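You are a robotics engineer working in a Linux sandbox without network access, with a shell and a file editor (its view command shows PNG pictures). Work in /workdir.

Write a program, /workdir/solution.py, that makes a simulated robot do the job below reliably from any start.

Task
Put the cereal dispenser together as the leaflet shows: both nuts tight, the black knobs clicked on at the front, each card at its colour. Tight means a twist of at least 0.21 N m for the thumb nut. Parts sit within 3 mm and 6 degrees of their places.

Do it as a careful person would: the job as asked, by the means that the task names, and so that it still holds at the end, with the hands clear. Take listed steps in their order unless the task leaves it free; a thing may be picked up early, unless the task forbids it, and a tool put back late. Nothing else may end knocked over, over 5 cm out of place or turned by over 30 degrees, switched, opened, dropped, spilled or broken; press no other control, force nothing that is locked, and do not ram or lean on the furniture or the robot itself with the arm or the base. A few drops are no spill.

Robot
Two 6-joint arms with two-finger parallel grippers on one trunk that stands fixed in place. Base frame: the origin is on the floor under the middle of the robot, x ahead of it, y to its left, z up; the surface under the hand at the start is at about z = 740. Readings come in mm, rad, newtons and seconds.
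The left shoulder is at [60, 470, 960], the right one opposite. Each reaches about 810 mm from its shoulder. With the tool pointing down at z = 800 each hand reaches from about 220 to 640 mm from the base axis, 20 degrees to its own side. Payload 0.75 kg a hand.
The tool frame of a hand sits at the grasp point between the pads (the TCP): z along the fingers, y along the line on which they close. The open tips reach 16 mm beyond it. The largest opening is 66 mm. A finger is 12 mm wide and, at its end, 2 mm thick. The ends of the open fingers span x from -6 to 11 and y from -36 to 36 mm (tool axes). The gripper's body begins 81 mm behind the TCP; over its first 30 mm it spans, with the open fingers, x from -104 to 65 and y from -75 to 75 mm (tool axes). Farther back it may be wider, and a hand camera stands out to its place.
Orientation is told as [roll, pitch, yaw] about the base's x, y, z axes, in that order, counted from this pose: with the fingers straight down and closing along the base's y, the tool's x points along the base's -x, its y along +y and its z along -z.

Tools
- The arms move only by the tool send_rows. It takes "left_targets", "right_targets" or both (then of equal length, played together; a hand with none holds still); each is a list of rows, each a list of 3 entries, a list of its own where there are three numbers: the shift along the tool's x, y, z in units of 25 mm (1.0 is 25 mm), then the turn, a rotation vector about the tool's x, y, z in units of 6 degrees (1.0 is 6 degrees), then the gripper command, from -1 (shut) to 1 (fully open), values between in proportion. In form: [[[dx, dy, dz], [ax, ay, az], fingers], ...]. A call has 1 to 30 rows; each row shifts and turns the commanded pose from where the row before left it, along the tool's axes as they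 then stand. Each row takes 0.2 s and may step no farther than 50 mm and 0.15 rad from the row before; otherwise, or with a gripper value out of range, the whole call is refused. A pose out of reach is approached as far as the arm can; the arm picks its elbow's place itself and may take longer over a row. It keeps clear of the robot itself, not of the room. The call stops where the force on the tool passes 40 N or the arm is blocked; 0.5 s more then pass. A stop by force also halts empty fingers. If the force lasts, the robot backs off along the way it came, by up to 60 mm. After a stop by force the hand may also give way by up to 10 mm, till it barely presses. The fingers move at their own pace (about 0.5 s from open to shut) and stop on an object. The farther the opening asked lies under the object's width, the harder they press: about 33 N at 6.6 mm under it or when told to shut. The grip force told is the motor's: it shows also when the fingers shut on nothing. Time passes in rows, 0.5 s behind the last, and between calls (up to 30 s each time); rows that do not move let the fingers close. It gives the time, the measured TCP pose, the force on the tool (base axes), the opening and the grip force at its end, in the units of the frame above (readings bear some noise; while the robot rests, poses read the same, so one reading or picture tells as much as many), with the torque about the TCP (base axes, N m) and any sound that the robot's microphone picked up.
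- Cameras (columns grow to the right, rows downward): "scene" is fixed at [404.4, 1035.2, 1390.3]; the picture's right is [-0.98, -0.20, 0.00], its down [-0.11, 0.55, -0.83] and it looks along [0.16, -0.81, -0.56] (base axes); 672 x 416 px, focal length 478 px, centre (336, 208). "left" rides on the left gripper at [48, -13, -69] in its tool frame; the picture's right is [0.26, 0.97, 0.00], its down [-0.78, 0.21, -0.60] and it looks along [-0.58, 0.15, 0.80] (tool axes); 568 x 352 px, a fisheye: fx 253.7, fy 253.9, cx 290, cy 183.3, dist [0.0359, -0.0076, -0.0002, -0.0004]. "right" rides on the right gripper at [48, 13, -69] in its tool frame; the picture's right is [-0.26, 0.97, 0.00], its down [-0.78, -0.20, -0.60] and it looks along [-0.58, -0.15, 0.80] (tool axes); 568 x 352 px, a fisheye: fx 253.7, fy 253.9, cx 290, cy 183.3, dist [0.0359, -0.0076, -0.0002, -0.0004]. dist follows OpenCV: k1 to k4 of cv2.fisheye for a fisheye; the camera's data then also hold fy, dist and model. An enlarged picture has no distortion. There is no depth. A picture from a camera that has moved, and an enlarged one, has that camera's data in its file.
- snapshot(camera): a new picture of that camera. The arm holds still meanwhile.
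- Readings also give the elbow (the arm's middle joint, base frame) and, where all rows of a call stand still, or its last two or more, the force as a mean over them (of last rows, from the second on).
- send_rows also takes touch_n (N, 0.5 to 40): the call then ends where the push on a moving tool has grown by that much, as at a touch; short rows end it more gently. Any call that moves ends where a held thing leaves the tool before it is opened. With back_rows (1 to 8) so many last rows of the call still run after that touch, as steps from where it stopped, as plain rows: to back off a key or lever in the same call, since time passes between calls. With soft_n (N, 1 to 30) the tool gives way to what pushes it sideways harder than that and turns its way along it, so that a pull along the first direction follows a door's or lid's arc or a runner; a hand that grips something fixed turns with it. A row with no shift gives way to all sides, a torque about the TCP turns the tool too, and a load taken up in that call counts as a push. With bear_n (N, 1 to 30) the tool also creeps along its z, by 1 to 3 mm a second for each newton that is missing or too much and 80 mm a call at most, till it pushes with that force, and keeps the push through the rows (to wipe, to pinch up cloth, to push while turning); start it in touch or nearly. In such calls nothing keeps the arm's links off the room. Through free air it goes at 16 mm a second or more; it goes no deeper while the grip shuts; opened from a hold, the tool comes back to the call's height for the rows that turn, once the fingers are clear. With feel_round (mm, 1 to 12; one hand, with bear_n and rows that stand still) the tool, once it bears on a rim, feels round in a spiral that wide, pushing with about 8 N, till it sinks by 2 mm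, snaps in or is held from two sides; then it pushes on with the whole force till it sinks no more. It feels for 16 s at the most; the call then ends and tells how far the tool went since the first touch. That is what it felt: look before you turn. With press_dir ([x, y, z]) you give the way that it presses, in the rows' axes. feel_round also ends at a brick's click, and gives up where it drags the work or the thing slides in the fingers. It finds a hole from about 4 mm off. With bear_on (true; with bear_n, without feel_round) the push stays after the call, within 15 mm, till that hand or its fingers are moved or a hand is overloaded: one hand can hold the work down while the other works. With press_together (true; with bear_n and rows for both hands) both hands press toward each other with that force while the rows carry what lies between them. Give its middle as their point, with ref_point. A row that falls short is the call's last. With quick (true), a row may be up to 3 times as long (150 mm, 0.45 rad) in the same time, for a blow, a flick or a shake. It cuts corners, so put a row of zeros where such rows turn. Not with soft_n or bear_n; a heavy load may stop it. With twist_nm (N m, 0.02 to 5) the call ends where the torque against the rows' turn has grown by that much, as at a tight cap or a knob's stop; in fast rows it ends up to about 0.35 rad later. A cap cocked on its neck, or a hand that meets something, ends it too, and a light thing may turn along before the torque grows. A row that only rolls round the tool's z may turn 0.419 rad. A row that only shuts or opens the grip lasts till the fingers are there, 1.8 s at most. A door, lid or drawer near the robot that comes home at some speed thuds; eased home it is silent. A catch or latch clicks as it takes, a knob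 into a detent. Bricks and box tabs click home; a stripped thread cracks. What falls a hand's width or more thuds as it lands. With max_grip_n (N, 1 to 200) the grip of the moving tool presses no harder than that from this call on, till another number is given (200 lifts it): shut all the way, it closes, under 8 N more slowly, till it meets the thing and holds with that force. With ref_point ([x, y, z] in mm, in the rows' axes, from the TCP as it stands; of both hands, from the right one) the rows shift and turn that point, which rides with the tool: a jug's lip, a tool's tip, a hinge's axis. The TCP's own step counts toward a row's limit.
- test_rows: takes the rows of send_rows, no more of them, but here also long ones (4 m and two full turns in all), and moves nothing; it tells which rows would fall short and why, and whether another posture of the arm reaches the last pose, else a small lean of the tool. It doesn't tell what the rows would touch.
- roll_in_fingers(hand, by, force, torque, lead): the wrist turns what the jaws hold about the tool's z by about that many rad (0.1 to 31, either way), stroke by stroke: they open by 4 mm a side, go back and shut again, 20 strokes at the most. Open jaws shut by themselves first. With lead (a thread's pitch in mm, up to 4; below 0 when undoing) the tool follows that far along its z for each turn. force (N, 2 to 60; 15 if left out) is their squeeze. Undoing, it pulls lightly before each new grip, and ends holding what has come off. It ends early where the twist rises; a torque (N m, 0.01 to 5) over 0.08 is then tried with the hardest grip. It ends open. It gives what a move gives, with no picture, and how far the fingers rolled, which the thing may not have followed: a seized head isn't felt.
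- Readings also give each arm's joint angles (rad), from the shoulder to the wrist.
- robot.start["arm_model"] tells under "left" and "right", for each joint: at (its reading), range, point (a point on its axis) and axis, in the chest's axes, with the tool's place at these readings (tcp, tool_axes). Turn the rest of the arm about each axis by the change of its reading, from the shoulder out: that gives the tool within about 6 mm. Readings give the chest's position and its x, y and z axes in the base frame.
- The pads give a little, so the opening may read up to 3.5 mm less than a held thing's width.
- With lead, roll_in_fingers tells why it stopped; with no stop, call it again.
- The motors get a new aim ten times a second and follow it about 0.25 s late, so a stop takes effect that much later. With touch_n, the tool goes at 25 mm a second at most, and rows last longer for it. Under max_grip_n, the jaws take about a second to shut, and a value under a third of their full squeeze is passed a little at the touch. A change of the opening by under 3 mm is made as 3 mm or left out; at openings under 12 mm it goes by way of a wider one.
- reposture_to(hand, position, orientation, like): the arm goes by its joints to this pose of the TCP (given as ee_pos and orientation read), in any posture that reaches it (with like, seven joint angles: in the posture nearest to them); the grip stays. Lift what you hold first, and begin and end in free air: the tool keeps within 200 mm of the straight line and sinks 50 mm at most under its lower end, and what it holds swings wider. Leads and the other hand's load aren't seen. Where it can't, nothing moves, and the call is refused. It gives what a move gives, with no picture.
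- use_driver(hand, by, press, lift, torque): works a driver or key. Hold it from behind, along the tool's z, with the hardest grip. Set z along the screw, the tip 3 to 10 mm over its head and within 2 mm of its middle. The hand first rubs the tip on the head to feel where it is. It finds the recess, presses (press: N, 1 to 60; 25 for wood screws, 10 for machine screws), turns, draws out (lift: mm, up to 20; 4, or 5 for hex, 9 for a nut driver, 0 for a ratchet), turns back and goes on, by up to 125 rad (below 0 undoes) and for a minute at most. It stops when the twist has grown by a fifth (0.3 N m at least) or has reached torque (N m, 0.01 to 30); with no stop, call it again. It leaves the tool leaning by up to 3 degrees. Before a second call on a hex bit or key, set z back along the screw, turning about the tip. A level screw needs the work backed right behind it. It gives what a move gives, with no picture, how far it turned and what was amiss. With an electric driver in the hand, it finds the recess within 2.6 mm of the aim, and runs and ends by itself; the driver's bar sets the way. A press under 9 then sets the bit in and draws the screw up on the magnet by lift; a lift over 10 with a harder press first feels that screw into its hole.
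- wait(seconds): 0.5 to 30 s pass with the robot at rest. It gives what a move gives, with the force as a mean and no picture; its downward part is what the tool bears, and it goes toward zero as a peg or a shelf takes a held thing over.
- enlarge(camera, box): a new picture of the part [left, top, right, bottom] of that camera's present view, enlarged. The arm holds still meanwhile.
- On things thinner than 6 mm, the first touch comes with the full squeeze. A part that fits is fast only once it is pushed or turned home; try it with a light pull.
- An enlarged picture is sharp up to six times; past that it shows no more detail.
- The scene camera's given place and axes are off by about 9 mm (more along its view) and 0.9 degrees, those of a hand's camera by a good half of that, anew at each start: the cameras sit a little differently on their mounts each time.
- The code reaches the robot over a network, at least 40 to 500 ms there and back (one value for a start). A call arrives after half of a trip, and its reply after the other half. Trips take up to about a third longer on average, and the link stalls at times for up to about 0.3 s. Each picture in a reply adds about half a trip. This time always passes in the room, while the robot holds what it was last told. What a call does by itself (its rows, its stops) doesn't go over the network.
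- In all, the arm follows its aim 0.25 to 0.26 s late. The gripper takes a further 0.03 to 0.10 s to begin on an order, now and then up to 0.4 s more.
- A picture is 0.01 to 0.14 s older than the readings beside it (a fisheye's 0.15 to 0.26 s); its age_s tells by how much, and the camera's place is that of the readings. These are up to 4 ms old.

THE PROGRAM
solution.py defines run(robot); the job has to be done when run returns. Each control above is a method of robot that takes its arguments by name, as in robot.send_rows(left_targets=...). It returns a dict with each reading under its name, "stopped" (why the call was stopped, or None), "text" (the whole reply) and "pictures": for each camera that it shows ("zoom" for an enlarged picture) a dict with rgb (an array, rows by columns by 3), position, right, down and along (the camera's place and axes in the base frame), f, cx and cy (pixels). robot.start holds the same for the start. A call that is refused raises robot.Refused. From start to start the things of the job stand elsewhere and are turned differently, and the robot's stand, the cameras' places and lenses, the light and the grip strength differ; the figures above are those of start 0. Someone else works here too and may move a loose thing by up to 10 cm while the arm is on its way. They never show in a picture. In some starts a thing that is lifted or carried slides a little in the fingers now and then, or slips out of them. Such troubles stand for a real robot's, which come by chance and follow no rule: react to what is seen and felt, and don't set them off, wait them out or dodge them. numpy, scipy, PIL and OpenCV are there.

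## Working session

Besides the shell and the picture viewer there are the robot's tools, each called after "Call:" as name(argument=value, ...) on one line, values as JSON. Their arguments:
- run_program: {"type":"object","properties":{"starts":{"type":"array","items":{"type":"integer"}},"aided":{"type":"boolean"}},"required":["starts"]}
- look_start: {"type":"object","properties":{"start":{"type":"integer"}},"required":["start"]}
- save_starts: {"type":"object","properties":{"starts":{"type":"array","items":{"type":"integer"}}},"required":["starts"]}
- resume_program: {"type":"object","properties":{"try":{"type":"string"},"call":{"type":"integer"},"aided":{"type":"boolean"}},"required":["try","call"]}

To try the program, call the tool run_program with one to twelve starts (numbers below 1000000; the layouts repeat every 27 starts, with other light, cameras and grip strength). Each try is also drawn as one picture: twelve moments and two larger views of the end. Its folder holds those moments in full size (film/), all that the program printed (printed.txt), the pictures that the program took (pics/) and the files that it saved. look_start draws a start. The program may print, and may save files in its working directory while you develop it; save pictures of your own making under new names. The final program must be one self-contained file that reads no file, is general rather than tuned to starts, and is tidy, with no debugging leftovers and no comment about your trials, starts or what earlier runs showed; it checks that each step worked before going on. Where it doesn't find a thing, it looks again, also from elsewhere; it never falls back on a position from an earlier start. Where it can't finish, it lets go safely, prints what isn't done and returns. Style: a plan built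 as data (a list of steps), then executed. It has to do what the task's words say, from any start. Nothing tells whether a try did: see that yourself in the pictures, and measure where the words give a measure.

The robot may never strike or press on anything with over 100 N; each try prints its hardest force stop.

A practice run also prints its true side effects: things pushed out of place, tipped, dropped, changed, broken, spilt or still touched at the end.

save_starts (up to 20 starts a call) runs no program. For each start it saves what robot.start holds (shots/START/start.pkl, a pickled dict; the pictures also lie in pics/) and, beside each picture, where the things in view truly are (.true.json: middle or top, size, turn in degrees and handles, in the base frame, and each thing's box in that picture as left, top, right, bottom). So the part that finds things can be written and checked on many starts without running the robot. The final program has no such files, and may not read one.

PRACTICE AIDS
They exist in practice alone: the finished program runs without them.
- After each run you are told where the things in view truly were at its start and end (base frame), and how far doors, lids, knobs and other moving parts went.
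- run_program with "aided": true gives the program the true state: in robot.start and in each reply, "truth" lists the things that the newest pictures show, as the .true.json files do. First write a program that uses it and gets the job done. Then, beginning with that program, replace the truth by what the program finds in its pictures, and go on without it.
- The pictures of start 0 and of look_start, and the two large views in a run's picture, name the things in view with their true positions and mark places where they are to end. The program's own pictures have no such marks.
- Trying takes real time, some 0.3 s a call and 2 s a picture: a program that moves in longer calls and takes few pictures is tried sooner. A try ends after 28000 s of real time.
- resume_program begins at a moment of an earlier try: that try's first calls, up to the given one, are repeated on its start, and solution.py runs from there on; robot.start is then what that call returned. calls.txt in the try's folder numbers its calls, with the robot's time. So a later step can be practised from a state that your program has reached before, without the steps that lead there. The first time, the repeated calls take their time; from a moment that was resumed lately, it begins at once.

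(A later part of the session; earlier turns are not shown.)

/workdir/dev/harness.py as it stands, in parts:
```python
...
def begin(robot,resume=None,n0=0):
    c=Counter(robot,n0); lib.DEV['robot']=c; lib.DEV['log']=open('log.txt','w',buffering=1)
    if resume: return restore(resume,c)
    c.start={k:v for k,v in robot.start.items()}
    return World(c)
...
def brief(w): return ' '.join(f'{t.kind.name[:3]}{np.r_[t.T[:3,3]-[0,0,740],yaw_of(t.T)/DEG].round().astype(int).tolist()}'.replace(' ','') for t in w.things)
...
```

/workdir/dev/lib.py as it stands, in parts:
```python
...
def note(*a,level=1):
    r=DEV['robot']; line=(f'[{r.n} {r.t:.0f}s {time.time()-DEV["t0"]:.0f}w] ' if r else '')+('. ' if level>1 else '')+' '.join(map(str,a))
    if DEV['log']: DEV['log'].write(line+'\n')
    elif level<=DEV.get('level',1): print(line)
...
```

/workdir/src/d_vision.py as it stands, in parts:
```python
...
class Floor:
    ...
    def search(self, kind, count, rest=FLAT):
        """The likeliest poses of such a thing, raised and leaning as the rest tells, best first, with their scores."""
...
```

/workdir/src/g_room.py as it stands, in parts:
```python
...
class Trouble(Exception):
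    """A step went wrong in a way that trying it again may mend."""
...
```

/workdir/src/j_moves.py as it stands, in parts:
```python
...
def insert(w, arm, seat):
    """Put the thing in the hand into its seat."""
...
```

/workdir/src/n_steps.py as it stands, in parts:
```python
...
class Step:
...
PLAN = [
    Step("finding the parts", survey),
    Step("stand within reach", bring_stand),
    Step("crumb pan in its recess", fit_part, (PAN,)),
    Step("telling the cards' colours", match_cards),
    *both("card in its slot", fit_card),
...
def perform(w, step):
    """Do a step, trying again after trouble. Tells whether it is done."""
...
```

```bash
cd /workdir && cat > dev/redrop.py <<'E'
from harness import *
CASES={111:(17,863),114:(18,1064),117:(17,1260)}
def go(robot):
    s=int(re.search(r'start(\d+)',os.getcwd()).group(1)); k0,n=CASES[s]
    lib.print=lambda *a:note('SAY',*a)
    w=begin(robot,f'/workdir/runs/054_start{s}/drop_{k0}_{n}.pkl',n); first=[1]
    def act(w):
        if first: first.pop(); raise Trouble('dropped')
        lib.PLAN[k0].action(w,*lib.PLAN[k0].details)
    try:
        note('RESULT',perform(w,Step(lib.PLAN[k0].name,act)))
    except Exception: note('ERROR',traceback.format_exc())
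    note('END',brief(w))
E
cat > solution.py <<'E'
import sys
sys.path.insert(0,'/workdir/dev')
import redrop
def run(robot):
    redrop.go(robot)
E
grep -h "DROP hopper" runs/054_start11[147]/log.txt; cat src/i_grips.py
```

```text
[863 1426s 1653w] DROP hopper row 11/21 from [ 560. -156.  969.] to ([538.0, -314.0, 788.0], -50.0, 90, [740.0, 836.0])
[981 1502s 1804w] DROP hopper row 11/20 from [ 542. -170.  969.] to ([474.0, -227.0, 787.0], -125.0, 72, [726.0, 848.0])
[1064 1634s 1958w] DROP hopper row 13/20 from [ 440.   56. 1068.] to ([485.0, 172.0, 788.0], 60.0, 90, [740.0, 836.0])
[1260 2308s 2599w] DROP hopper row 7/20 from [442. 295. 945.] to ([422.0, 435.0, 787.0], 124.0, 72, [726.0, 848.0])
# ------------------------------------------------------------------------------------------------
# Grips and seats, and the choice of a hand and a grip that serve both to take a part and to put it.
# ------------------------------------------------------------------------------------------------

PAD = np.array([2.0, 0.0, 10.0])        # where the pads press, in the tool's frame
CENTRED = PAD * [0, 1, 1]               # the same on the axis that the wrist rolls about
QUARTERS = np.arange(4) * math.pi / 2
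ALL_ROUND = np.arange(24) * math.pi / 12
TILTS = (0, 10, 20, 30, 40, 50, 60, 70, -15, -30)
SKEWS = (0, -12, 12, -24, 24)


@dataclass(eq=False)
class Grip:
    pose: np.ndarray        # the tool in the frame of the thing, once it is held
    before: np.ndarray      # the same before the fingers close; they turn a light thing to suit them
    width: float
    opening: float
    lift: float             # how far the hand has to rise to be well over the thing
    tilt: float
    cost: float
    slant: float            # how far the hand goes along the thing's y for each mm that it rises

    def over(self, T, up):
        """The tool's pose that high on its way down to a thing that stands at T."""
        return shifted(T @ self.before, up * (UP + self.slant * T[:3, 1]))


def pinches(kind, point, yaws, width, opening, tilts=TILTS, skews=(0,), cost=0.0, pad=PAD, slant=0.0):
    """Grips at a point of the thing, leaning in these directions, that the fingers can come down to."""
    for yaw, tilt, skew_by in itertools.product(yaws, tilts, skews):
        held, before = (pose(point - R @ pad, R) for R in (aimed(yaw + s * DEG, tilt * DEG) for s in (0, skew_by)))
        fingers = apply(before, jaws_shape(opening).skin(7))
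        fingers = fingers[fingers[:, 2] < kind.shape.bounds[1][2]]
        if all(kind.shape.distance(fingers + (0, up * slant, up)).min() > 1 for up in (0, 10, 25, 40, 55)):
            lift = 55 if slant else kind.shape.bounds[1][2] - fingers[:, 2].min() + 25
            yield Grip(held, before, width, opening, lift, tilt,
                       cost + (tilt / 35) ** 2 + 0.4 * (tilt < 0) + abs(skew_by) / 6, slant)


def wall_pinches(kind, half, z, offsets, cost):
    for yaw, side, offset in itertools.product(QUARTERS, (-1, 1), offsets):
        yield from pinches(kind, rz(yaw) @ [offset, side * half, z], [yaw], 3, 24, skews=SKEWS, cost=cost + abs(offset) / 20)


def toppled_grips(kind):
    lengthwise, crosswise, tilts = QUARTERS[::2], QUARTERS[1::2], (0, 20, 30, 40, 50, 60, -20, -30, -40, -50)
    if kind.after is HOPPER:        # by a side wall, through the mouth or at the collar
        return [grip for side in (-1, 1) for x, y, z, slant in ((46.5, -22, 89, -0.7), (46.5, 22, 90, -0.7), (30.9, 12, 0, 0.9))
                for grip in pinches(kind, apply(kind.step, (side * x, y, z)), crosswise, 3, 24, tilts, SKEWS, slant=slant)]
    ways = {
        ("nut", True): [((0, -3.4, 14), crosswise, 28, 44), ((0, 0, 17), lengthwise, 14.8, 30)],
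        ("nut", False): [((0, 0, 9.5), ALL_ROUND, 28, 44)],
        ("knob", True): [((0, -2, 17), crosswise, 32.4, 48), ((0, 0, 20), lengthwise, 22, 38)],
        ("knob", False): [((0, 0, 12), ALL_ROUND, 32.4, 48)],
        ("chute", True): [((0, -12, 43), crosswise, 58, WIDE)],
    }[kind.name, bool(kind.period)]
    return [grip for way in ways for grip in pinches(kind, *way, tilts)]


@functools.lru_cache(None)
def grips(kind):
    lengthwise, crosswise = QUARTERS[::2], QUARTERS[1::2]
    if kind.after:
        return toppled_grips(kind)
    ways = {
        STAND: [pinches(kind, (k * POST, AXIS, z), ALL_ROUND, 15.5, 48, tilts, pad=PAD * [0.5, 0, 0] - depth * UP)
                for k in (-1, 1) for z, depth, tilts in ((46, 6, (40, 50)), (62, 6, (60, 70)))],
        PAN: [pinches(kind, (0, 0, 16), lengthwise, 55, WIDE)],
        BRIDGE: [pinches(kind, (0, 0, 9), lengthwise, 59, WIDE)],
        CARD: [pinches(kind, (0, 0, 32), lengthwise, 4, 20)],
        NUT: [pinches(kind, (0, 0, 10.5), ALL_ROUND, 28, 44, (0, 20, 40, 55), pad=CENTRED)],
        CHUTE: [pinches(kind, (0, 0, 62), crosswise, 58, WIDE), pinches(kind, (0, 0, 42), lengthwise, 58, WIDE, cost=0.5),
                wall_pinches(kind, 27.5, 76, (0, 13), 1.5),
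                *[pinches(kind, rz(yaw) @ [-15, 0, 72], [yaw], 58, WIDE, (40, 50, 60, 70), cost=1.0) for yaw in QUARTERS]],
        WHEEL: [pinches(kind, (0, PADDLES, 37.5), crosswise, 24.6, 34)],
        KNOB: [pinches(kind, (0, 0, 14), ALL_ROUND, 32.4, 48, (0, 15, 30, 45, 60), pad=CENTRED)],
        HOPPER: [wall_pinches(kind, 46.5, 88, (0, -18), 0.0)],
        LID: [pinches(kind, (0, 0, 25), ALL_ROUND, 23.6, 40, pad=CENTRED)],
    }
    found = [grip for way in ways[kind] for grip in way]
    return [grip for grip in found if not (kind is CHUTE and grip.width < 5 and abs(apply(grip.pose, PAD)[0]) < 10)]


@dataclass(eq=False)
class Seat:
    base: Thing | None      # what the part sits on; None for the table
    local: np.ndarray       # where, in the frame of the base
    depth: float = 0.0      # how far out of its seat the part is when it first meets the base
    play: float = 1.0
    short: float = 0.0      # how far from home the part may be let go, as the fingers can't follow it all the way

    @property
    def T(self):
        return self.local if self.base is None else self.base.T @ self.local

    def turned(self, turn):
        return replace(self, local=self.local @ pose(R=rz(turn)))

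    def variants(self, kind):
        period = kind.period or math.pi / 6
        return [self.turned(k * period) for k in range(round(2 * math.pi / period))]

    @property
    def inward(self):
        return -self.T[:3, 2]

    def out(self, by):
        """The part's pose when it is that far out of its seat."""
        return self.T @ pose((0, 0, by))


def strain(arm, poses, room=None, opening=WIDE):
    """How awkward it is for the arm to take these poses in turn; None if it can't, or has no room at the first."""
    path = []
    for T in poses:
        path.append(arm.solve(T, SPARE))
        if path[-1] is None or np.abs(path[-1] - path[max(0, len(path) - 2)]).max() > 0.9:
            return None
    if room and not room.clear(path[0], opening):
        return None
    path = np.abs(path)
    excess = np.maximum(0, [0.95 - path[:, 2].min(), 0.6 - path[:, 4].min(), path[:, [3, 5]].max() - 2.4])
    return float((excess ** 2).sum() / 0.12 + 0.3 * path[0, 5])


def taking(arm, T, grip, room=None):
    """The strain of taking a thing that stands at T."""
    return strain(arm, (grip.over(T, up) for up in (0, -5, grip.lift / 2, grip.lift + 8)), room, grip.opening)


def putting(arm, seat, grip, room=None):
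    """The strain of putting a thing into its seat, and of drawing the hand away."""
    lift = max(seat.depth + 22, grip.lift)
    return strain(arm, (seat.out(by) @ grip.pose for by in (0, -6, lift / 2, lift + 8)), room, grip.opening)


def cheapest(ways):
    return sorted(ways, key=lambda way: way[0])


@contextlib.contextmanager
def supposing(thing, T):
    """Within this, the thing counts as standing at T."""
    before, thing.parent, thing.local = (thing.parent, thing.local), None, T
    try:
        yield
    finally:
        thing.parent, thing.local = before


def dislike(thing, arm, grip):
    """The cost of a hold, which is greater if one like it has failed."""
    return grip.cost + sum(1.0 * (grip.tilt == before.tilt) + 0.7 * (apart(grip.pose, before.pose)[1] < 0.6)
                           for other, before in thing.failed if other is arm)


def each_hold(w, thing, gone=()):
    """The ways of taking the thing where it is, as (cost, arm, grip)."""
    for arm in w.arms:
        room = Room(w, arm, [thing, thing.seat and thing.seat.base], gone, True)
        for grip in grips(thing.kind):
            if (cost := taking(arm, thing.T, grip, room)) is not None:
                yield dislike(thing, arm, grip) + cost, arm, grip


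def holds(w, thing):
    return [(0.0, thing.parent, thing.grip)] if thing.parent in w.arms else cheapest(each_hold(w, thing))


def easy_holds(w, thing):
    """The ways of taking the thing that might be had if it stood elsewhere."""
    return cheapest((dislike(thing, arm, grip), arm, grip) for grip in grips(thing.kind) for arm in w.arms if grip.cost < 2.2)


def can_take(w, thing, gone=()):
    return thing.parent in w.arms or any(each_hold(w, thing, gone))


def loose_near(w, thing, within):
    """The parts that stand on the table near the thing, nearest first."""
    gaps = {t: gap(t.footprint, thing.footprint) for t in w.things
            if t is not thing and t.parent is None and t.kind not in (STAND, RACK, LEAFLET)}
    return sorted((t for t in gaps if gaps[t] < within), key=gaps.get)


def seating_ways(w, thing, ways, seat):
    """Those of these holds that also serve the seat, as (cost, arm, grip, seat), cheapest first."""
    rooms = {arm: Room(w, arm, [seat.base], [thing], True) for arm in w.arms}
    if seat.base:
        ways = [way for way in ways if abs(way[2].tilt) <= {NUT: 0, WHEEL: 50}.get(thing.kind, 90)]
    if thing.kind is KNOB and seat.base:        # the nearer hand has to hold against it from behind
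        ways = [way for way in ways if way[1] is not w.nearer(seat.T[:3, 3])]
    return cheapest((cost + more, arm, grip, variant) for variant in seat.variants(thing.kind) for cost, arm, grip in ways
                    if (more := putting(arm, variant, grip, rooms[arm])) is not None)


def free_places(w, thing, keep_out, lesser):
    """Poses on the table, clear of the other things but the lesser ones, and of these polygons.

    Each row tells how roomy the place is, its x, y and yaw, and as bits which lesser things are in it."""
    grid = Grid(4.0)
    table, free = grid.paint(np.zeros(grid.size, np.uint8), w.table, 1), np.ones(grid.size, np.uint8)
    for polygon in [t.footprint for t in w.things if t not in (thing, *lesser) and t.parent not in w.arms] + list(keep_out):
        grid.paint(free, polygon, 0)
    clearance = cv2.distanceTransform(free, cv2.DIST_L2, 3) * grid.cell * table
    taken, disc = np.zeros(grid.size, np.int32), cv2.getStructuringElement(cv2.MORPH_ELLIPSE, (9, 9))
    for k, other in enumerate(lesser):
        taken |= cv2.dilate(grid.paint(np.zeros_like(free), other.footprint, 1), disc).astype(np.int32) << k
    corners = thing.kind.footprint(np.eye(4))
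    rim = np.vstack([np.linspace(a, b, 12) for a, b in zip(corners, np.roll(corners, 1, 0))])
    centres = np.mgrid[240:700:12, -680:680:12].reshape(2, -1).T
    centres = centres[grid.read(clearance, centres) > 20]
    places = []
    for yaw in ALL_ROUND:
        points = centres[:, None] + np.vstack([rim, rim / 2]) @ rz(yaw)[:2, :2].T
        room = grid.read(clearance, points).min(1)
        bits = np.bitwise_or.reduce(grid.read(taken, points), axis=1)
        places.append(np.c_[room, centres, np.full(len(room), yaw), bits][room >= 14])
    return np.vstack(places)


def hinders(w, thing, T, gone):
    """Whether the thing, standing at T, would keep the hands from a neighbour, or the built dispenser from it."""
    built = Thing(BUILT)
    built.local = on_table(*HOME) @ pose((0, AXIS, 0))
    with supposing(thing, T):
        w.things.append(built)
        shut_in = not can_take(w, thing, [*w.of(STAND), *gone])
        w.things.remove(built)
        return shut_in or any(not can_take(w, t, gone) and can_take(w, t, [thing, *gone])
                              for t in loose_near(w, thing, 110) if t not in gone)


def way_aside(w, thing, ways, keep_out=(), onward=None, lesser=()):
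    """A hold and a place on the table where the thing is easy to take: (cost, arm, grip, spot, things to move first).

    If onward holds are given, the thing has to be easy to take there in one of them."""
    room = functools.cache(lambda arm, gone: Room(w, arm, gone=[thing, *gone], alone=True))
    ways = ways[:40]
    if not ways or onward == []:
        return None
    places = free_places(w, thing, keep_out, lesser)
    costs = (norm(places[:, 1:3] - thing.T[:2, 3], axis=1) / 300 + np.maximum(0, 50 - places[:, 0]) / 15
             + np.maximum(0, 230 + thing.kind.shape.radius - places[:, 1]) / 25
             + 4.0 * np.bitwise_count(places[:, 4].astype(int)))
    for users in filter(None, (ways, onward)):
        reach = np.min([norm(places[:, 1:3] - arm.shoulder[:2], axis=1) for arm in {way[1] for way in users}], 0)
        costs += np.maximum(0, np.abs(reach - 420) - 110) / 40
    found = []
    for k in np.argsort(costs + 1.5 * np.random.default_rng(0).random(len(costs)))[:2500]:
        spot = Seat(None, on_table(*places[k, 1:4]))
        gone = tuple(other for i, other in enumerate(lesser) if int(places[k, 4]) >> i & 1)
        there = next(((cost + more, arm, grip) for cost, arm, grip in ways
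                      if (more := putting(arm, spot, grip, room(arm, gone))) is not None), None)
        if there:
            again = next((cost + more for cost, arm, grip, *_ in onward[:60]
                          if (more := taking(arm, spot.T, grip, room(arm, gone))) is not None), None) if onward else 0
            if again is not None:
                found.append((costs[k] + there[0] + again, *there[1:], spot, gone))
        if len(found) >= 50:
            break
    found = cheapest(found)
    return next((way for way in found if not hinders(w, thing, way[3].T, way[4])), found[0] if found else None)


def way_toward(w, thing, ways, seat):
    """A way aside to where the thing can be taken in a grip that serves the seat."""
    return way_aside(w, thing, ways, onward=seating_ways(w, thing, easy_holds(w, thing), seat))


def righting(kind, ways):
    """Those holds on a toppled part with which it can be turned a step toward upright: (cost, arm, grip, grip after that)."""
    palm, found = np.vstack(palm_shape(1).hulls), []
    for cost, arm, grip in ways:
        for spin in [0] if kind.period else math.atan2(*grip.pose[1::-1, 1]) + QUARTERS[::2]:
            T = inv(pose(R=rz(spin)) @ kind.step) @ grip.pose
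            if apply(T, palm)[:, 2].min() > 4 and abs(T[2, 1]) < 0.1:
                found.append((cost, arm, grip, replace(grip, pose=T, lift=kind.after.shape.middle[2] + 30)))
    return found
```

Call:
resume_program(try="054_start111", call=863)

```text
start 111: the program ran to its end; ended at 1548 s after 75 calls; force stops 0; side effects: none; picture: runs/058_start111/film.png
truly, at the start (base frame, mm): cereal stand middle [621.0, -137.0, 806.0], turned 176.0 degrees; crumb pan middle [313.0, -86.0, 749.0], turned -84.0 degrees; bridge board middle [410.0, -100.0, 746.0], turned -95.0 degrees; cereal chute middle [336.0, 237.0, 782.0], turned 100.0 degrees; paddle wheel middle [397.0, 131.0, 760.0], turned -118.0 degrees; cereal hopper middle [529.0, 137.0, 789.0], turned -120.0 degrees; hopper lid middle [484.0, 384.0, 756.0], turned -15.0 degrees; cereal chute middle [519.0, -269.0, 782.0], turned 49.0 degrees; paddle wheel middle [384.0, -328.0, 760.0], turned -95.0 degrees; cereal hopper middle [690.0, -310.0, 789.0], turned -73.0 degrees; hopper lid middle [592.0, -519.0, 756.0], turned 136.0 degrees; name card middle [344.0, -462.0, 766.0], turned -64.0 degrees; name card middle [387.0, -441.0, 766.0], turned -64.0 degrees; thumb nut middle [324.0, 53.0, 747.0], turned -95.0 degrees; wheel knob middle [460.0, 242.0, 751.0], turned -132.0 degrees; thumb nut middle [306.0, -260.0, 747.0], turned 66.0 degrees
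truly, at the end (base frame, mm): cereal stand middle [419.0, -14.0, 806.0], turned -93.0 degrees; crumb pan middle [437.0, -16.0, 756.0], turned -93.0 degrees; bridge board middle [440.0, -14.0, 851.0], turned -93.0 degrees; cereal chute middle [443.0, 44.0, 875.0], turned 87.0 degrees; paddle wheel middle [434.0, 44.0, 888.0], turned -93.0 degrees; cereal hopper middle [381.0, 469.0, 789.0], turned -105.0 degrees; hopper lid middle [484.0, 386.0, 756.0], turned -14.0 degrees; cereal chute middle [437.0, -73.0, 875.0], turned 87.0 degrees; paddle wheel middle [429.0, -73.0, 888.0], turned -93.0 degrees; cereal hopper middle [438.0, -72.0, 958.0], turned -93.0 degrees; hopper lid middle [592.0, -519.0, 756.0], turned 136.0 degrees; name card middle [368.0, 46.0, 769.0], turned -93.0 degrees; name card middle [362.0, -70.0, 769.0], turned -93.0 degrees; thumb nut middle [329.0, -6.0, 747.0], turned -118.0 degrees; wheel knob middle [630.0, 260.0, 756.0], turned -69.0 degrees; thumb nut middle [433.0, -140.0, 872.0], turned 71.0 degrees
```

Call:
resume_program(try="054_start114", call=1064)

```text
start 114: the program ran to its end; ended at 2791 s after 574 calls; force stops 2, the hardest at 40 N; side effects: cd nut0 on the floor; cd hopper0 is still touched; cd nut1 was dropped, not set down; cd hopper0 was dropped, not set down; cd nut0 was dropped, not set down; cd hopper1 was dropped, not set down; picture: runs/059_start114/film.png
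truly, at the start (base frame, mm): cereal stand middle [594.0, -126.0, 806.0], turned -29.0 degrees; crumb pan middle [280.0, -107.0, 749.0], turned -90.0 degrees; bridge board middle [371.0, -132.0, 746.0], turned -97.0 degrees; cereal chute middle [302.0, 231.0, 782.0], turned -179.0 degrees; paddle wheel middle [347.0, 114.0, 760.0], turned -98.0 degrees; cereal hopper middle [581.0, 89.0, 789.0], turned 108.0 degrees; hopper lid middle [557.0, 269.0, 756.0], turned -110.0 degrees; cereal chute middle [441.0, -330.0, 782.0], turned -105.0 degrees; paddle wheel middle [318.0, -351.0, 760.0], turned -106.0 degrees; cereal hopper middle [609.0, -371.0, 789.0], turned -82.0 degrees; hopper lid middle [566.0, -542.0, 756.0], turned 97.0 degrees; name card middle [312.0, -477.0, 766.0], turned -86.0 degrees; name card middle [360.0, -473.0, 766.0], turned -86.0 degrees; thumb nut middle [253.0, 85.0, 747.0], turned 97.0 degrees; wheel knob middle [458.0, 102.0, 751.0], turned -65.0 degrees; thumb nut middle [288.0, -265.0, 747.0], turned -82.0 degrees
truly, at the end (base frame, mm): cereal stand middle [424.0, -13.0, 806.0], turned -86.0 degrees; crumb pan middle [444.0, -12.0, 756.0], turned -86.0 degrees; bridge board middle [414.0, -19.0, 828.0], turned 107.0 degrees; cereal chute middle [393.0, 39.0, 839.0], turned -73.0 degrees; paddle wheel middle [380.0, 38.0, 850.0], turned 114.0 degrees; cereal hopper middle [520.0, 612.0, 951.0], turned 58.0 degrees; hopper lid middle [560.0, 296.0, 756.0], turned -116.0 degrees; cereal chute middle [427.0, -70.0, 863.0], turned -73.0 degrees; paddle wheel middle [415.0, -71.0, 874.0], turned 109.0 degrees; cereal hopper middle [588.0, 125.0, 789.0], turned -145.0 degrees; hopper lid middle [566.0, -542.0, 756.0], turned 97.0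 degrees; name card middle [366.0, 41.0, 769.0], turned -86.0 degrees; name card middle [374.0, -74.0, 769.0], turned -87.0 degrees; wheel knob middle [380.0, -83.0, 871.0], turned -80.0 degrees; thumb nut middle [451.0, -136.0, 872.0], turned -159.0 degrees; wheel knob middle [345.0, 26.0, 847.0], turned 156.0 degrees
```

Call:
resume_program(try="054_start117", call=1260)

```text
start 117: the program ran to its end; ended at 3040 s after 306 calls; force stops 0; side effects: none; picture: runs/060_start117/film.png
truly, at the start (base frame, mm): cereal stand middle [622.0, -99.0, 806.0], turned -178.0 degrees; crumb pan middle [305.0, -14.0, 749.0], turned -90.0 degrees; bridge board middle [405.0, 11.0, 746.0], turned -91.0 degrees; cereal chute middle [390.0, 280.0, 782.0], turned 176.0 degrees; paddle wheel middle [339.0, 207.0, 760.0], turned -93.0 degrees; cereal hopper middle [570.0, 158.0, 789.0], turned 148.0 degrees; hopper lid middle [527.0, 431.0, 756.0], turned 159.0 degrees; cereal chute middle [477.0, -527.0, 782.0], turned -20.0 degrees; paddle wheel middle [364.0, -238.0, 760.0], turned -79.0 degrees; cereal hopper middle [557.0, -245.0, 789.0], turned 177.0 degrees; hopper lid middle [635.0, -431.0, 756.0], turned 159.0 degrees; name card middle [323.0, -357.0, 766.0], turned -83.0 degrees; name card middle [371.0, -351.0, 766.0], turned -83.0 degrees; thumb nut middle [316.0, 130.0, 747.0], turned -99.0 degrees; wheel knob middle [467.0, 206.0, 751.0], turned 4.0 degrees; thumb nut middle [367.0, -167.0, 747.0], turned -27.0 degrees
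truly, at the end (base frame, mm): cereal stand middle [420.0, 0.0, 806.0], turned -91.0 degrees; crumb pan middle [441.0, 0.0, 756.0], turned 89.0 degrees; bridge board middle [441.0, 1.0, 851.0], turned -91.0 degrees; cereal chute middle [443.0, 59.0, 875.0], turned -91.0 degrees; paddle wheel middle [435.0, 59.0, 888.0], turned -91.0 degrees; cereal hopper middle [443.0, 58.0, 958.0], turned 179.0 degrees; hopper lid middle [532.0, 430.0, 756.0], turned 159.0 degrees; cereal chute middle [440.0, -57.0, 875.0], turned -92.0 degrees; paddle wheel middle [431.0, -58.0, 888.0], turned -92.0 degrees; cereal hopper middle [557.0, -245.0, 789.0], turned 177.0 degrees; hopper lid middle [635.0, -431.0, 756.0], turned 159.0 degrees; name card middle [368.0, 60.0, 769.0], turned -91.0 degrees; name card middle [365.0, -57.0, 769.0], turned -91.0 degrees; thumb nut middle [443.0, 125.0, 872.0], turned -64.0 degrees; wheel knob middle [634.0, 46.0, 756.0], turned 148.0 degrees; thumb nut middle [438.0, -125.0, 872.0], turned 27.0 degrees
```

```bash
cd /workdir && for d in runs/058_start111 runs/059_start114 runs/060_start117; do echo $d; grep -E "SAY|found again|RESULT|ERROR|posture|ways|aside|upright|right" $d/log.txt | grep -v " see " | cut -c1-220 | head -20; done
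```

```text
runs/058_start111
[863 0s 1164w] SAY first hopper on its chute: dropped
[871 1439s 1176w] posture 2:120/0.05@[ 539 -304    0]-51 2:110/0.05@[ 529 -304    0]129 2:50/0.06@[ 529 -301    0]39 2:20/0.03@[ 535 -295    0]-143 1:0/0.01@[470 -23  15]177
[879 1456s 1194w] posture 2:370/0.31@[ 535 -316   -1]-51 2:170/0.05@[ 470 -391    0]129 2:160/0.14@[ 534 -316   -1]39 2:150/0.11@[ 528 -322    0]130 1:120/0.10@[ 526 -323    0]128
[879 1456s 1194w] found again hopper 2 [ 535. -315.   -0.] -51 lean 0
[879 1456s 1194w] turn up hopper 43 43 2.0 right 30 [ 528. -320.] True
[888 1472s 1208w] gripped hopper right tilt 30 width 2.3 of 3 32.9
[906 1505s 1245w] posture 0:370/0.32@[ 527 -320    0]46 0:370/0.32@[ 527 -320    0]-44 0:370/0.32@[ 527 -319    0]-134 0:370/0.32@[ 527 -320    0]136 2:230/0.16@[ 528 -319    1]-44
[906 1505s 1246w] found again hopper 0 [ 527. -319.    0.] 46 lean 0
[906 1505s 1247w] ways hopper 510 (0.5, 'right', 10, array([436., -73.])) None
[914 1520s 1257w] gripped hopper right tilt 10 width 2.3 of 3 32.3
[921 1532s 1272w] CREEP right 0.41 0.1 0.212
[938 1547s 1294w] CREEP right 0.43 0.1 0.182
[938 1547s 1294w] RESULT True
runs/059_start114
[1064 0s 1363w] SAY second hopper on its chute: dropped
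[1072 1648s 1378w] posture 2:70/0.02@[321  18   0]-87 2:50/0.03@[314  20   0]95 2:30/0.03@[315  20   0]-176 2:20/0.02@[320  16   0]4 1:20/0.02@[468  -9  14]-0
[1080 1663s 1397w] posture 2:250/0.27@[490 174   0]150 2:170/0.13@[493 174   0]-120 2:160/0.14@[563 295  16]-116 0:130/0.11@[492 176   0]61 2:130/0.11@[490 177   1]60
[1080 1663s 1397w] found again hopper 2 [490. 175.   0.] 150 lean 0
[1109 1721s 1461w] posture 1:280/0.28@[405 288   0]-102 2:130/0.08@[396 291   0]-11 0:100/0.09@[425 283   0]-103 0:100/0.08@[425 283   0]167 0:100/0.09@[425 283   0]77
[1109 1721s 1461w] found again hopper 1 [405. 288.  -0.] -102 lean 0
[1133 1762s 1497w] posture 0:310/0.27@[395 305   0]90 0:310/0.28@[395 305   0]-0 0:300/0.27@[395 305   0]180 0:300/0.27@[395 305   0]-90 2:180/0.16@[394 304  -1]90
[1133 1762s 1497w] found again hopper 0 [396. 304.   0.] 90 lean 0
[1133 1762s 1497w] ways hopper 556 (0.9, 'left', 20, array([447.,  49.])) None
[1175 1830s 1588w] CREEP right 174.31 80.11 0.22
[1175 1830s 1588w] CREEP right 0.59 0.04 0.235
[1175 1830s 1590w] posture 0:110/0.25@[429 -10   7]-86 0:80/0.11@[429 -11  13]94 0:60/0.03@[277 125   0]-90 0:50/0.02@[277 123   0]90 0:20/0.03@[278 125   0]179
[1178 1836s 1596w] CREEP right 0.65 0.09 0.243
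[1183 1848s 1609w] CREEP right 173.32 79.88 0.228
[1183 1848s 1610w] posture 0:120/0.35@[430 -11   4]-86 0:100/0.23@[429 -11   6]94 0:50/0.15@[424  75  10]94 0:10/0.02@[422  72  13]-177
[1186 1853s 1617w] CREEP right 119.25 51.42 0.243
[1186 1853s 1617w] CREEP right 0.45 0.1 0.226
[1191 1864s 1630w] CREEP right 172.18 80.12 0.235
[1191 1864s 1630w] CREEP right 0.56 0.08 0.248
[1191 1864s 1632w] posture 0:160/0.20@[429 -18  14]-87 0:90/0.13@[429 -18  15]94 0:90/0.04@[ 277 -133    0]-90 0:80/0.02@[ 277 -130    0]90 0:40/0.04@[ 273 -133    0]0
runs/060_start117
[1260 0s 1711w] SAY first hopper on its chute: dropped
[1267 2322s 1725w] posture 2:100/0.06@[501 431  17]159 2:90/0.09@[534 419  17]159 2:80/0.12@[507 440  12]-21 2:80/0.18@[534 430  11]-21 1:50/0.03@[480 354  14]-26
[1274 2339s 1742w] posture 1:70/0.05@[508 430  16]68 1:70/0.06@[503 422   6]160 2:70/0.07@[413 453   0]-146 2:60/0.05@[414 461   0]-56 2:60/0.06@[413 461   0]33
[1278 2354s 1755w] posture 1:140/0.10@[517 438  16]69 2:110/0.10@[532 427  17]158 1:110/0.06@[508 407  16]68 1:100/0.09@[513 427   6]159 2:100/0.11@[535 431  16]-111
[1282 2369s 1767w] posture 2:60/0.04@[371  97  17]-91 1:60/0.06@[366 111  16]-91 1:50/0.05@[370 112  15]-1 1:40/0.05@[369 117  17]177
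[1287 2382s 1779w] posture 2:170/0.03@[309 119  -1]-90 2:140/0.02@[309 155  -1]-90 2:90/0.04@[311 120  18]90 2:80/0.03@[311 153  18]89 2:60/0.02@[307 118   0]-180
[1297 2408s 1804w] posture 2:170/0.09@[212 292  -1]90 2:140/0.02@[309 282  -1]-90 2:90/0.08@[213 293   0]0 2:80/0.08@[213 289   0]180 1:80/0.05@[199 299   0]90
[1302 2423s 1819w] posture 2:190/0.05@[309  91  -1]-90 2:190/0.04@[309  59  -1]-90 2:160/0.03@[312  84  14]89 1:160/0.05@[332 122  22]-92 2:150/0.05@[312  52  17]89
[1307 2438s 1835w] posture 2:210/0.14@[536 432  15]-111 1:170/0.09@[522 446  19]69 2:170/0.08@[536 429  13]69 1:160/0.09@[519 418  13]69 1:150/0.14@[530 418  10]157
[1313 2457s 1851w] posture 2:160/0.04@[309 129   0]-90 2:160/0.03@[309  98   0]-90 0:120/0.07@[228 181  -1]-1 0:120/0.06@[228 181  -1]180 1:90/0.04@[291 133   0]90
[1328 2483s 1882w] posture 2:170/0.03@[309 337  -1]-90 2:150/0.06@[211 339   0]90 2:130/0.03@[300 335   0]90 2:80/0.06@[213 340   0]0 1:70/0.03@[290 180   0]91
[1332 2496s 1893w] posture 2:140/0.09@[307 530   0]-180 2:130/0.08@[307 638   0]-0 2:100/0.06@[307 540   0]0 0:100/0.11@[228 493  -1]180 0:90/0.10@[227 493  -1]-0
[1337 2508s 1906w] posture 2:160/0.07@[ 211 -150    0]90 2:150/0.02@[ 309 -154    0]-90 2:90/0.08@[ 213 -150    0]180 2:80/0.07@[ 213 -147    0]1 0:80/0.06@[ 291 -347   11]90
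[1341 2525s 1922w] posture 2:110/0.09@[505 430  16]159 2:90/0.07@[537 418  17]159 2:80/0.11@[507 440  13]-21 2:70/0.16@[539 428  11]-21 1:50/0.03@[475 353  18]-25
[1351 2550s 1946w] posture 2:170/0.04@[309 259  -1]-90 2:160/0.04@[211 265   0]90 2:130/0.03@[300 258   0]90 1:90/0.05@[273  97   0]90 2:90/0.06@[213 269   0]179
[1356 2564s 1960w] posture 2:190/0.05@[309  34  -1]-90 2:180/0.04@[309  65  -1]-90 2:140/0.15@[371  97  16]176 2:130/0.06@[309  50  14]90 2:120/0.13@[369  98  15]86
[1361 2579s 1974w] posture 2:150/0.06@[212 269   0]90 2:140/0.02@[310 256   0]-90 1:110/0.02@[288 426  -1]90 1:110/0.02@[288 466  -1]90 2:100/0.07@[213 272   0]179
[1365 2593s 1985w] posture 1:40/0.09@[472  49  14]-93 0:30/0.05@[467 124  15]171
[1369 2604s 1996w] posture 1:60/0.05@[523 408  17]158 1:60/0.05@[513 441  17]68 0:60/0.08@[410 462   0]-56 0:60/0.07@[410 462   0]124 2:60/0.09@[540 430   7]158
[1377 2628s 2017w] posture 2:210/0.29@[537 428   9]69 2:90/0.03@[627 389  11]-111 2:90/0.07@[538 429  13]-111 2:90/0.20@[540 429   4]159 2:80/0.03@[628 391   0]-111
```

```bash
cd /workdir && sed -n 1,75p runs/059_start114/log.txt | grep -v CREEP | cut -c1-260; grep -E "SAY" runs/059_start114/log.txt | cut -c1-200
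```

```text
[1064 0s 1363w] SAY second hopper on its chute: dropped
[1064 0s 1363w] TROUBLE second hopper on its chute dropped
[1072 1648s 1378w] posture 2:70/0.02@[321  18   0]-87 2:50/0.03@[314  20   0]95 2:30/0.03@[315  20   0]-176 2:20/0.02@[320  16   0]4 1:20/0.02@[468  -9  14]-0
[1075 1654s 1383w] . candidates hopper 0.0 0.08/0.13@[305. -42.] 0.08/0.10@[450. 180.] 0.07/0.09@[368. 182.]
[1075 1654s 1383w] . candidates hopper 15.0 0.09/0.13@[441. 176.] 0.08/0.12@[493. 166.]
[1075 1654s 1383w] . candidates hopper 0.0 0.11/0.17@[418. 196.] 0.11/0.11@[504. 163.] 0.11/0.11@[451. 185.]
[1075 1654s 1384w] . candidates hopper 15.0 0.12/0.41@[527. -39.] 0.12/0.18@[388.  57.] 0.12/0.13@[513. 172.]
[1075 1654s 1384w] . candidates hopper 0.0 0.14/0.38@[491. 174.] 0.10/0.10@[434. 181.] 0.11/0.10@[404. 178.]
[1075 1654s 1384w] . candidates hopper 15.0 0.10/0.25@[509. -41.] 0.11/0.15@[482. 165.]
[1075 1654s 1384w] suspects [[529.0, 204.0, 750.0], [589.0, -28.0, 750.0], [291.0, 204.0, 750.0]] [[421.0, 136.0, 765.0], [399.0, -94.0, 765.0]] [[-0.41, 524.59, -41.5, 810.71], [-0.38, 490.93, 174.35, 788.18], [-0.25, 508.8, -41.73, 802.3]]
[1080 1663s 1397w] posture 2:250/0.27@[490 174   0]150 2:170/0.13@[493 174   0]-120 2:160/0.14@[563 295  16]-116 0:130/0.11@[492 176   0]61 2:130/0.11@[490 177   1]60
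[1080 1663s 1397w] found again hopper 2 [490. 175.   0.] 150 lean 0
[1080 1663s 1398w] turn up hopper 36 36 1.9 left 30 [396. 280.] True
[1085 1676s 1408w] . see hopper all 0.38 0.36 [ 1.4 -0.9 -0.1 -0.2 -0.1  0.8] left 0.42 0.36/451 [ 0.7 -0.8 -0.3 -0.1 -0.1  0.6] sceneZ 0.35 0.30/528 [ 0.3  0.1  0.1 -0.1 -0.  -0.1]
[1091 1686s 1418w] gripped hopper left tilt 30 width 2.2 of 3 33.0
[1094 1687s 1423w] . see hopper all 0.39 0.38 [-2.  -3.6 -1.4  0.8  1.3 -0.1] left 0.45 0.42/173 [-0.8 -0.9  0.2  0.3  0.7 -0.5] sceneZ 0.37 0.35/456 [-0.5  0.1 -0.2 -0.3 -0.   0.2]
[1094 1687s 1423w] in hand hopper [-3.  -0.3  1.6  1.7  0.  -0.2] [0.56]
[1097 1700s 1441w] . see hopper all 0.33 0.31 [ 1.3  2.8  0.6 -1.8  3.6 -2. ] left 0.32 0.31/178 [ 0.6  0.9  0.1 -0.9  1.7 -1.4]
[1097 1700s 1441w] in hand hopper [-2.5 -3.6  8.7 -1.8 -4.3 -0.9] [0.45]
[1103 1708s 1448w] . farther hopper 0.03 0.05 [-14.1   0.3   0.1  -0.3   0.1   1.6]
[1103 1708s 1449w] . see hopper all 0.05 0.03 [ 0.   0.4  0.4 -0.2  0.   0.3] leftZ 0.06 0.05/386 [ 3.5 -0.3  0.5 -0.1 -0.1  0.2] sceneZ 0.06 0.04/573 [-0.3  0.9  0.  -0.  -0.   0.6]
[1109 1721s 1461w] posture 1:280/0.28@[405 288   0]-102 2:130/0.08@[396 291   0]-11 0:100/0.09@[425 283   0]-103 0:100/0.08@[425 283   0]167 0:100/0.09@[425 283   0]77
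[1109 1721s 1461w] found again hopper 1 [405. 288.  -0.] -102 lean 0
[1109 1721s 1461w] turn up hopper 61 61 1.4 left 20 [396. 304.] True
[1113 1728s 1466w] . see hopper all 0.33 0.32 [-0.2  0.2  0.3  0.4 -0.5  0.2] left 0.35 0.30/451 [-0.2  0.2  0.3  0.2 -0.1  0.3] sceneZ 0.29 0.27/488 [ 0.4 -0.2  0.   0.  -0.1 -0.3]
[1118 1736s 1471w] gripped hopper left tilt 20 width 2.2 of 3 32.5
[1121 1738s 1473w] . see hopper all 0.37 0.36 [-1.3 -0.  -1.8 -0.8 -0.2 -0.4] left 0.50 0.48/204 [-2.3 -0.1  1.8  0.2  0.1  0. ] sceneZ 0.35 0.29/280 [ 1.2 -1.4  0.9 -0.2 -0.4 -0.5]
[1121 1738s 1473w] in hand hopper [ 2.4 -0.5 -1.5  0.5 -0.2  0.1] [0.56]
[1123 1744s 1480w] . see hopper all 0.39 0.37 [-0.6 -0.1 -1.3 -0.1 -1.2 -0.4] left 0.42 0.39/202 [-0.3  0.1 -0.7 -0.1 -0.   0.2]
[1123 1744s 1480w] in hand hopper [ 2.1 -0.4  0.8  0.5 -1.3  0.3] [0.57]
[1128 1752s 1486w] . see hopper all 0.43 0.42 [-1.2  0.6  0.3 -0.3  0.4 -0.1] leftZ 0.42 0.42/438 [-0.6  0.4 -0.1 -0.3  0.2 -0. ]
[1133 1762s 1497w] posture 0:310/0.27@[395 305   0]90 0:310/0.28@[395 305   0]-0 0:300/0.27@[395 305   0]180 0:300/0.27@[395 305   0]-90 2:180/0.16@[394 304  -1]90
[1133 1762s 1497w] found again hopper 0 [396. 304.   0.] 90 lean 0
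[1133 1762s 1497w] ways hopper 556 (0.9, 'left', 20, array([447.,  49.])) None
[1136 1769s 1502w] . farther hopper 0.3 0.25 [-2.2  2.2  1.1  0.1 -0.1 -3.2]
[1136 1769s 1502w] . see hopper all 0.33 0.30 [-0.7  1.1  0.8  0.5  0.5  0. ] left 0.31 0.28/605 [-0.2  0.6  0.7  0.3  0.3  0. ]
[1140 1775s 1506w] gripped hopper left tilt 20 width 2.2 of 3 33.0
[1142 1777s 1508w] . see hopper all 0.37 0.27 [-0.9 -1.4 -0.5 -1.2  0.5 -0.2] left 0.37 0.27/497 [-0.3 -0.7  0.1 -0.2 -0.  -0.1]
[1142 1777s 1508w] in hand hopper [ 0.6 -0.5 -0.6  1.1  0.6 -0.2] [0.41]
[1147 1788s 1535w] . farther stand 0.08 0.08 [ 2.6 -3.6 -0.1  0.  -0.  -1.8]
[1147 1788s 1535w] . see stand all 0.10 0.08 [ 0.7 -0.8 -0.3  0.1 -0.1  0.3] left 0.43 0.31/81 [ 1.5  0.5 -0.1  0.  -0.1  0.4] sceneZ 0.35 0.28/143 [ 0.3 -0.2  0.  -0.  -0.   0.3] rightZ 0.11 0.09/96 [-0.3 -0.2 -0.4 -0.1  0.   0.1]
[1147 1788s 1535w] . see chute all 0.12 0.05 [ 1.  -0.9  0.   0.6  0.6  0.2] left 0.14 0.07/211 [-0.7 -1.5  0.3 -0.  -0.1  0.1] sceneZ 0.22 0.11/214 [ 0.3  1.1  0.1 -0.3  0.2 -0.1] rightZ 0.04 0.03/335 [-0.6 -0.1 -0.7 -0.1  0.1  0. ]
[1147 1788s 1536w] . see hopper all 0.33 0.27 [ 1.1 -0.1 -1.1  0.9 -0.8  0.8] left 0.34 0.27/499 [-0.1  0.2  0.   0.4  0.4 -0.1] sceneZ 0.37 0.33/273 [-0.1 -0.7  0.2 -0.3  0.   0. ] rightZ 0.31 0.23/589 [ 0.7 -0.6 -0.7  0.3 -0.4  0.4]
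[1147 1788s 1536w] in hand hopper [ 0.2 -0.4  0.2  1.   1.7 -0.5] [0.23 0.06 0.4 ]
[1151 1798s 1550w] . candidates stand 0.0 0.18/0.16@[428. -11.] 0.13/0.10@[426.  54.] 0.14/0.09@[541. -61.]
[1154 1803s 1556w] . candidates stand 0.0 0.25/0.18@[430. -10.] 0.14/0.15@[434. -83.] 0.15/0.10@[425.  62.]
[1158 1812s 1565w] . candidates stand 0.0 0.23/0.17@[430. -12.] 0.12/0.13@[434. -82.] 0.14/0.10@[426.  65.]
[1170 1817s 1576w] . candidates stand 0.0 0.23/0.16@[430. -11.] 0.18/0.16@[355. 539.] 0.20/0.06@[354. 423.]
[1175 1830s 1590w] posture 0:110/0.25@[429 -10   7]-86 0:80/0.11@[429 -11  13]94 0:60/0.03@[277 125   0]-90 0:50/0.02@[277 123   0]90 0:20/0.03@[278 125   0]179
[1178 1836s 1596w] . candidates stand 0.0
[1178 1836s 1597w] . candidates stand 15.0 0.12/0.39@[430. -12.] 0.11/0.14@[354. -17.] 0.09/0.12@[378. -96.]
[1178 1836s 1597w] suspects [[342.0, 99.0, 750.0], [562.0, -161.0, 750.0], [280.0, -161.0, 750.0]] [] [[-0.39, 426.01, -8.87, 819.34]]
[1183 1848s 1610w] posture 0:120/0.35@[430 -11   4]-86 0:100/0.23@[429 -11   6]94 0:50/0.15@[424  75  10]94 0:10/0.02@[422  72  13]-177
[1186 1853s 1617w] . candidates stand 0.0 0.11/0.10@[301. -33.] 0.09/0.11@[ 307. -157.] 0.10/0.10@[304. -95.]
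[1186 1853s 1617w] . candidates stand 15.0 0.15/0.27@[428.  -9.] 0.12/0.13@[355. -17.]
[1186 1853s 1617w] suspects [[346.0, 121.0, 750.0], [504.0, -181.0, 750.0], [260.0, -181.0, 750.0]] [[364.0, 69.0, 765.0]] []
[1191 1864s 1632w] posture 0:160/0.20@[429 -18  14]-87 0:90/0.13@[429 -18  15]94 0:90/0.04@[ 277 -133    0]-90 0:80/0.02@[ 277 -130    0]90 0:40/0.04@[ 273 -133    0]0
[1195 1874s 1643w] . candidates stand 0.0 0.12/0.09@[299. -31.] 0.10/0.10@[ 304. -103.]
[1195 1874s 1644w] . candidates stand 15.0 0.15/0.14@[413.  -8.]
[1064 0s 1363w] SAY second hopper on its chute: dropped
[1392 2293s 2118w] SAY second hopper on its chute: the stand was not found again
[1638 2790s 2676w] SAY second hopper on its chute: the stand was not found again
```

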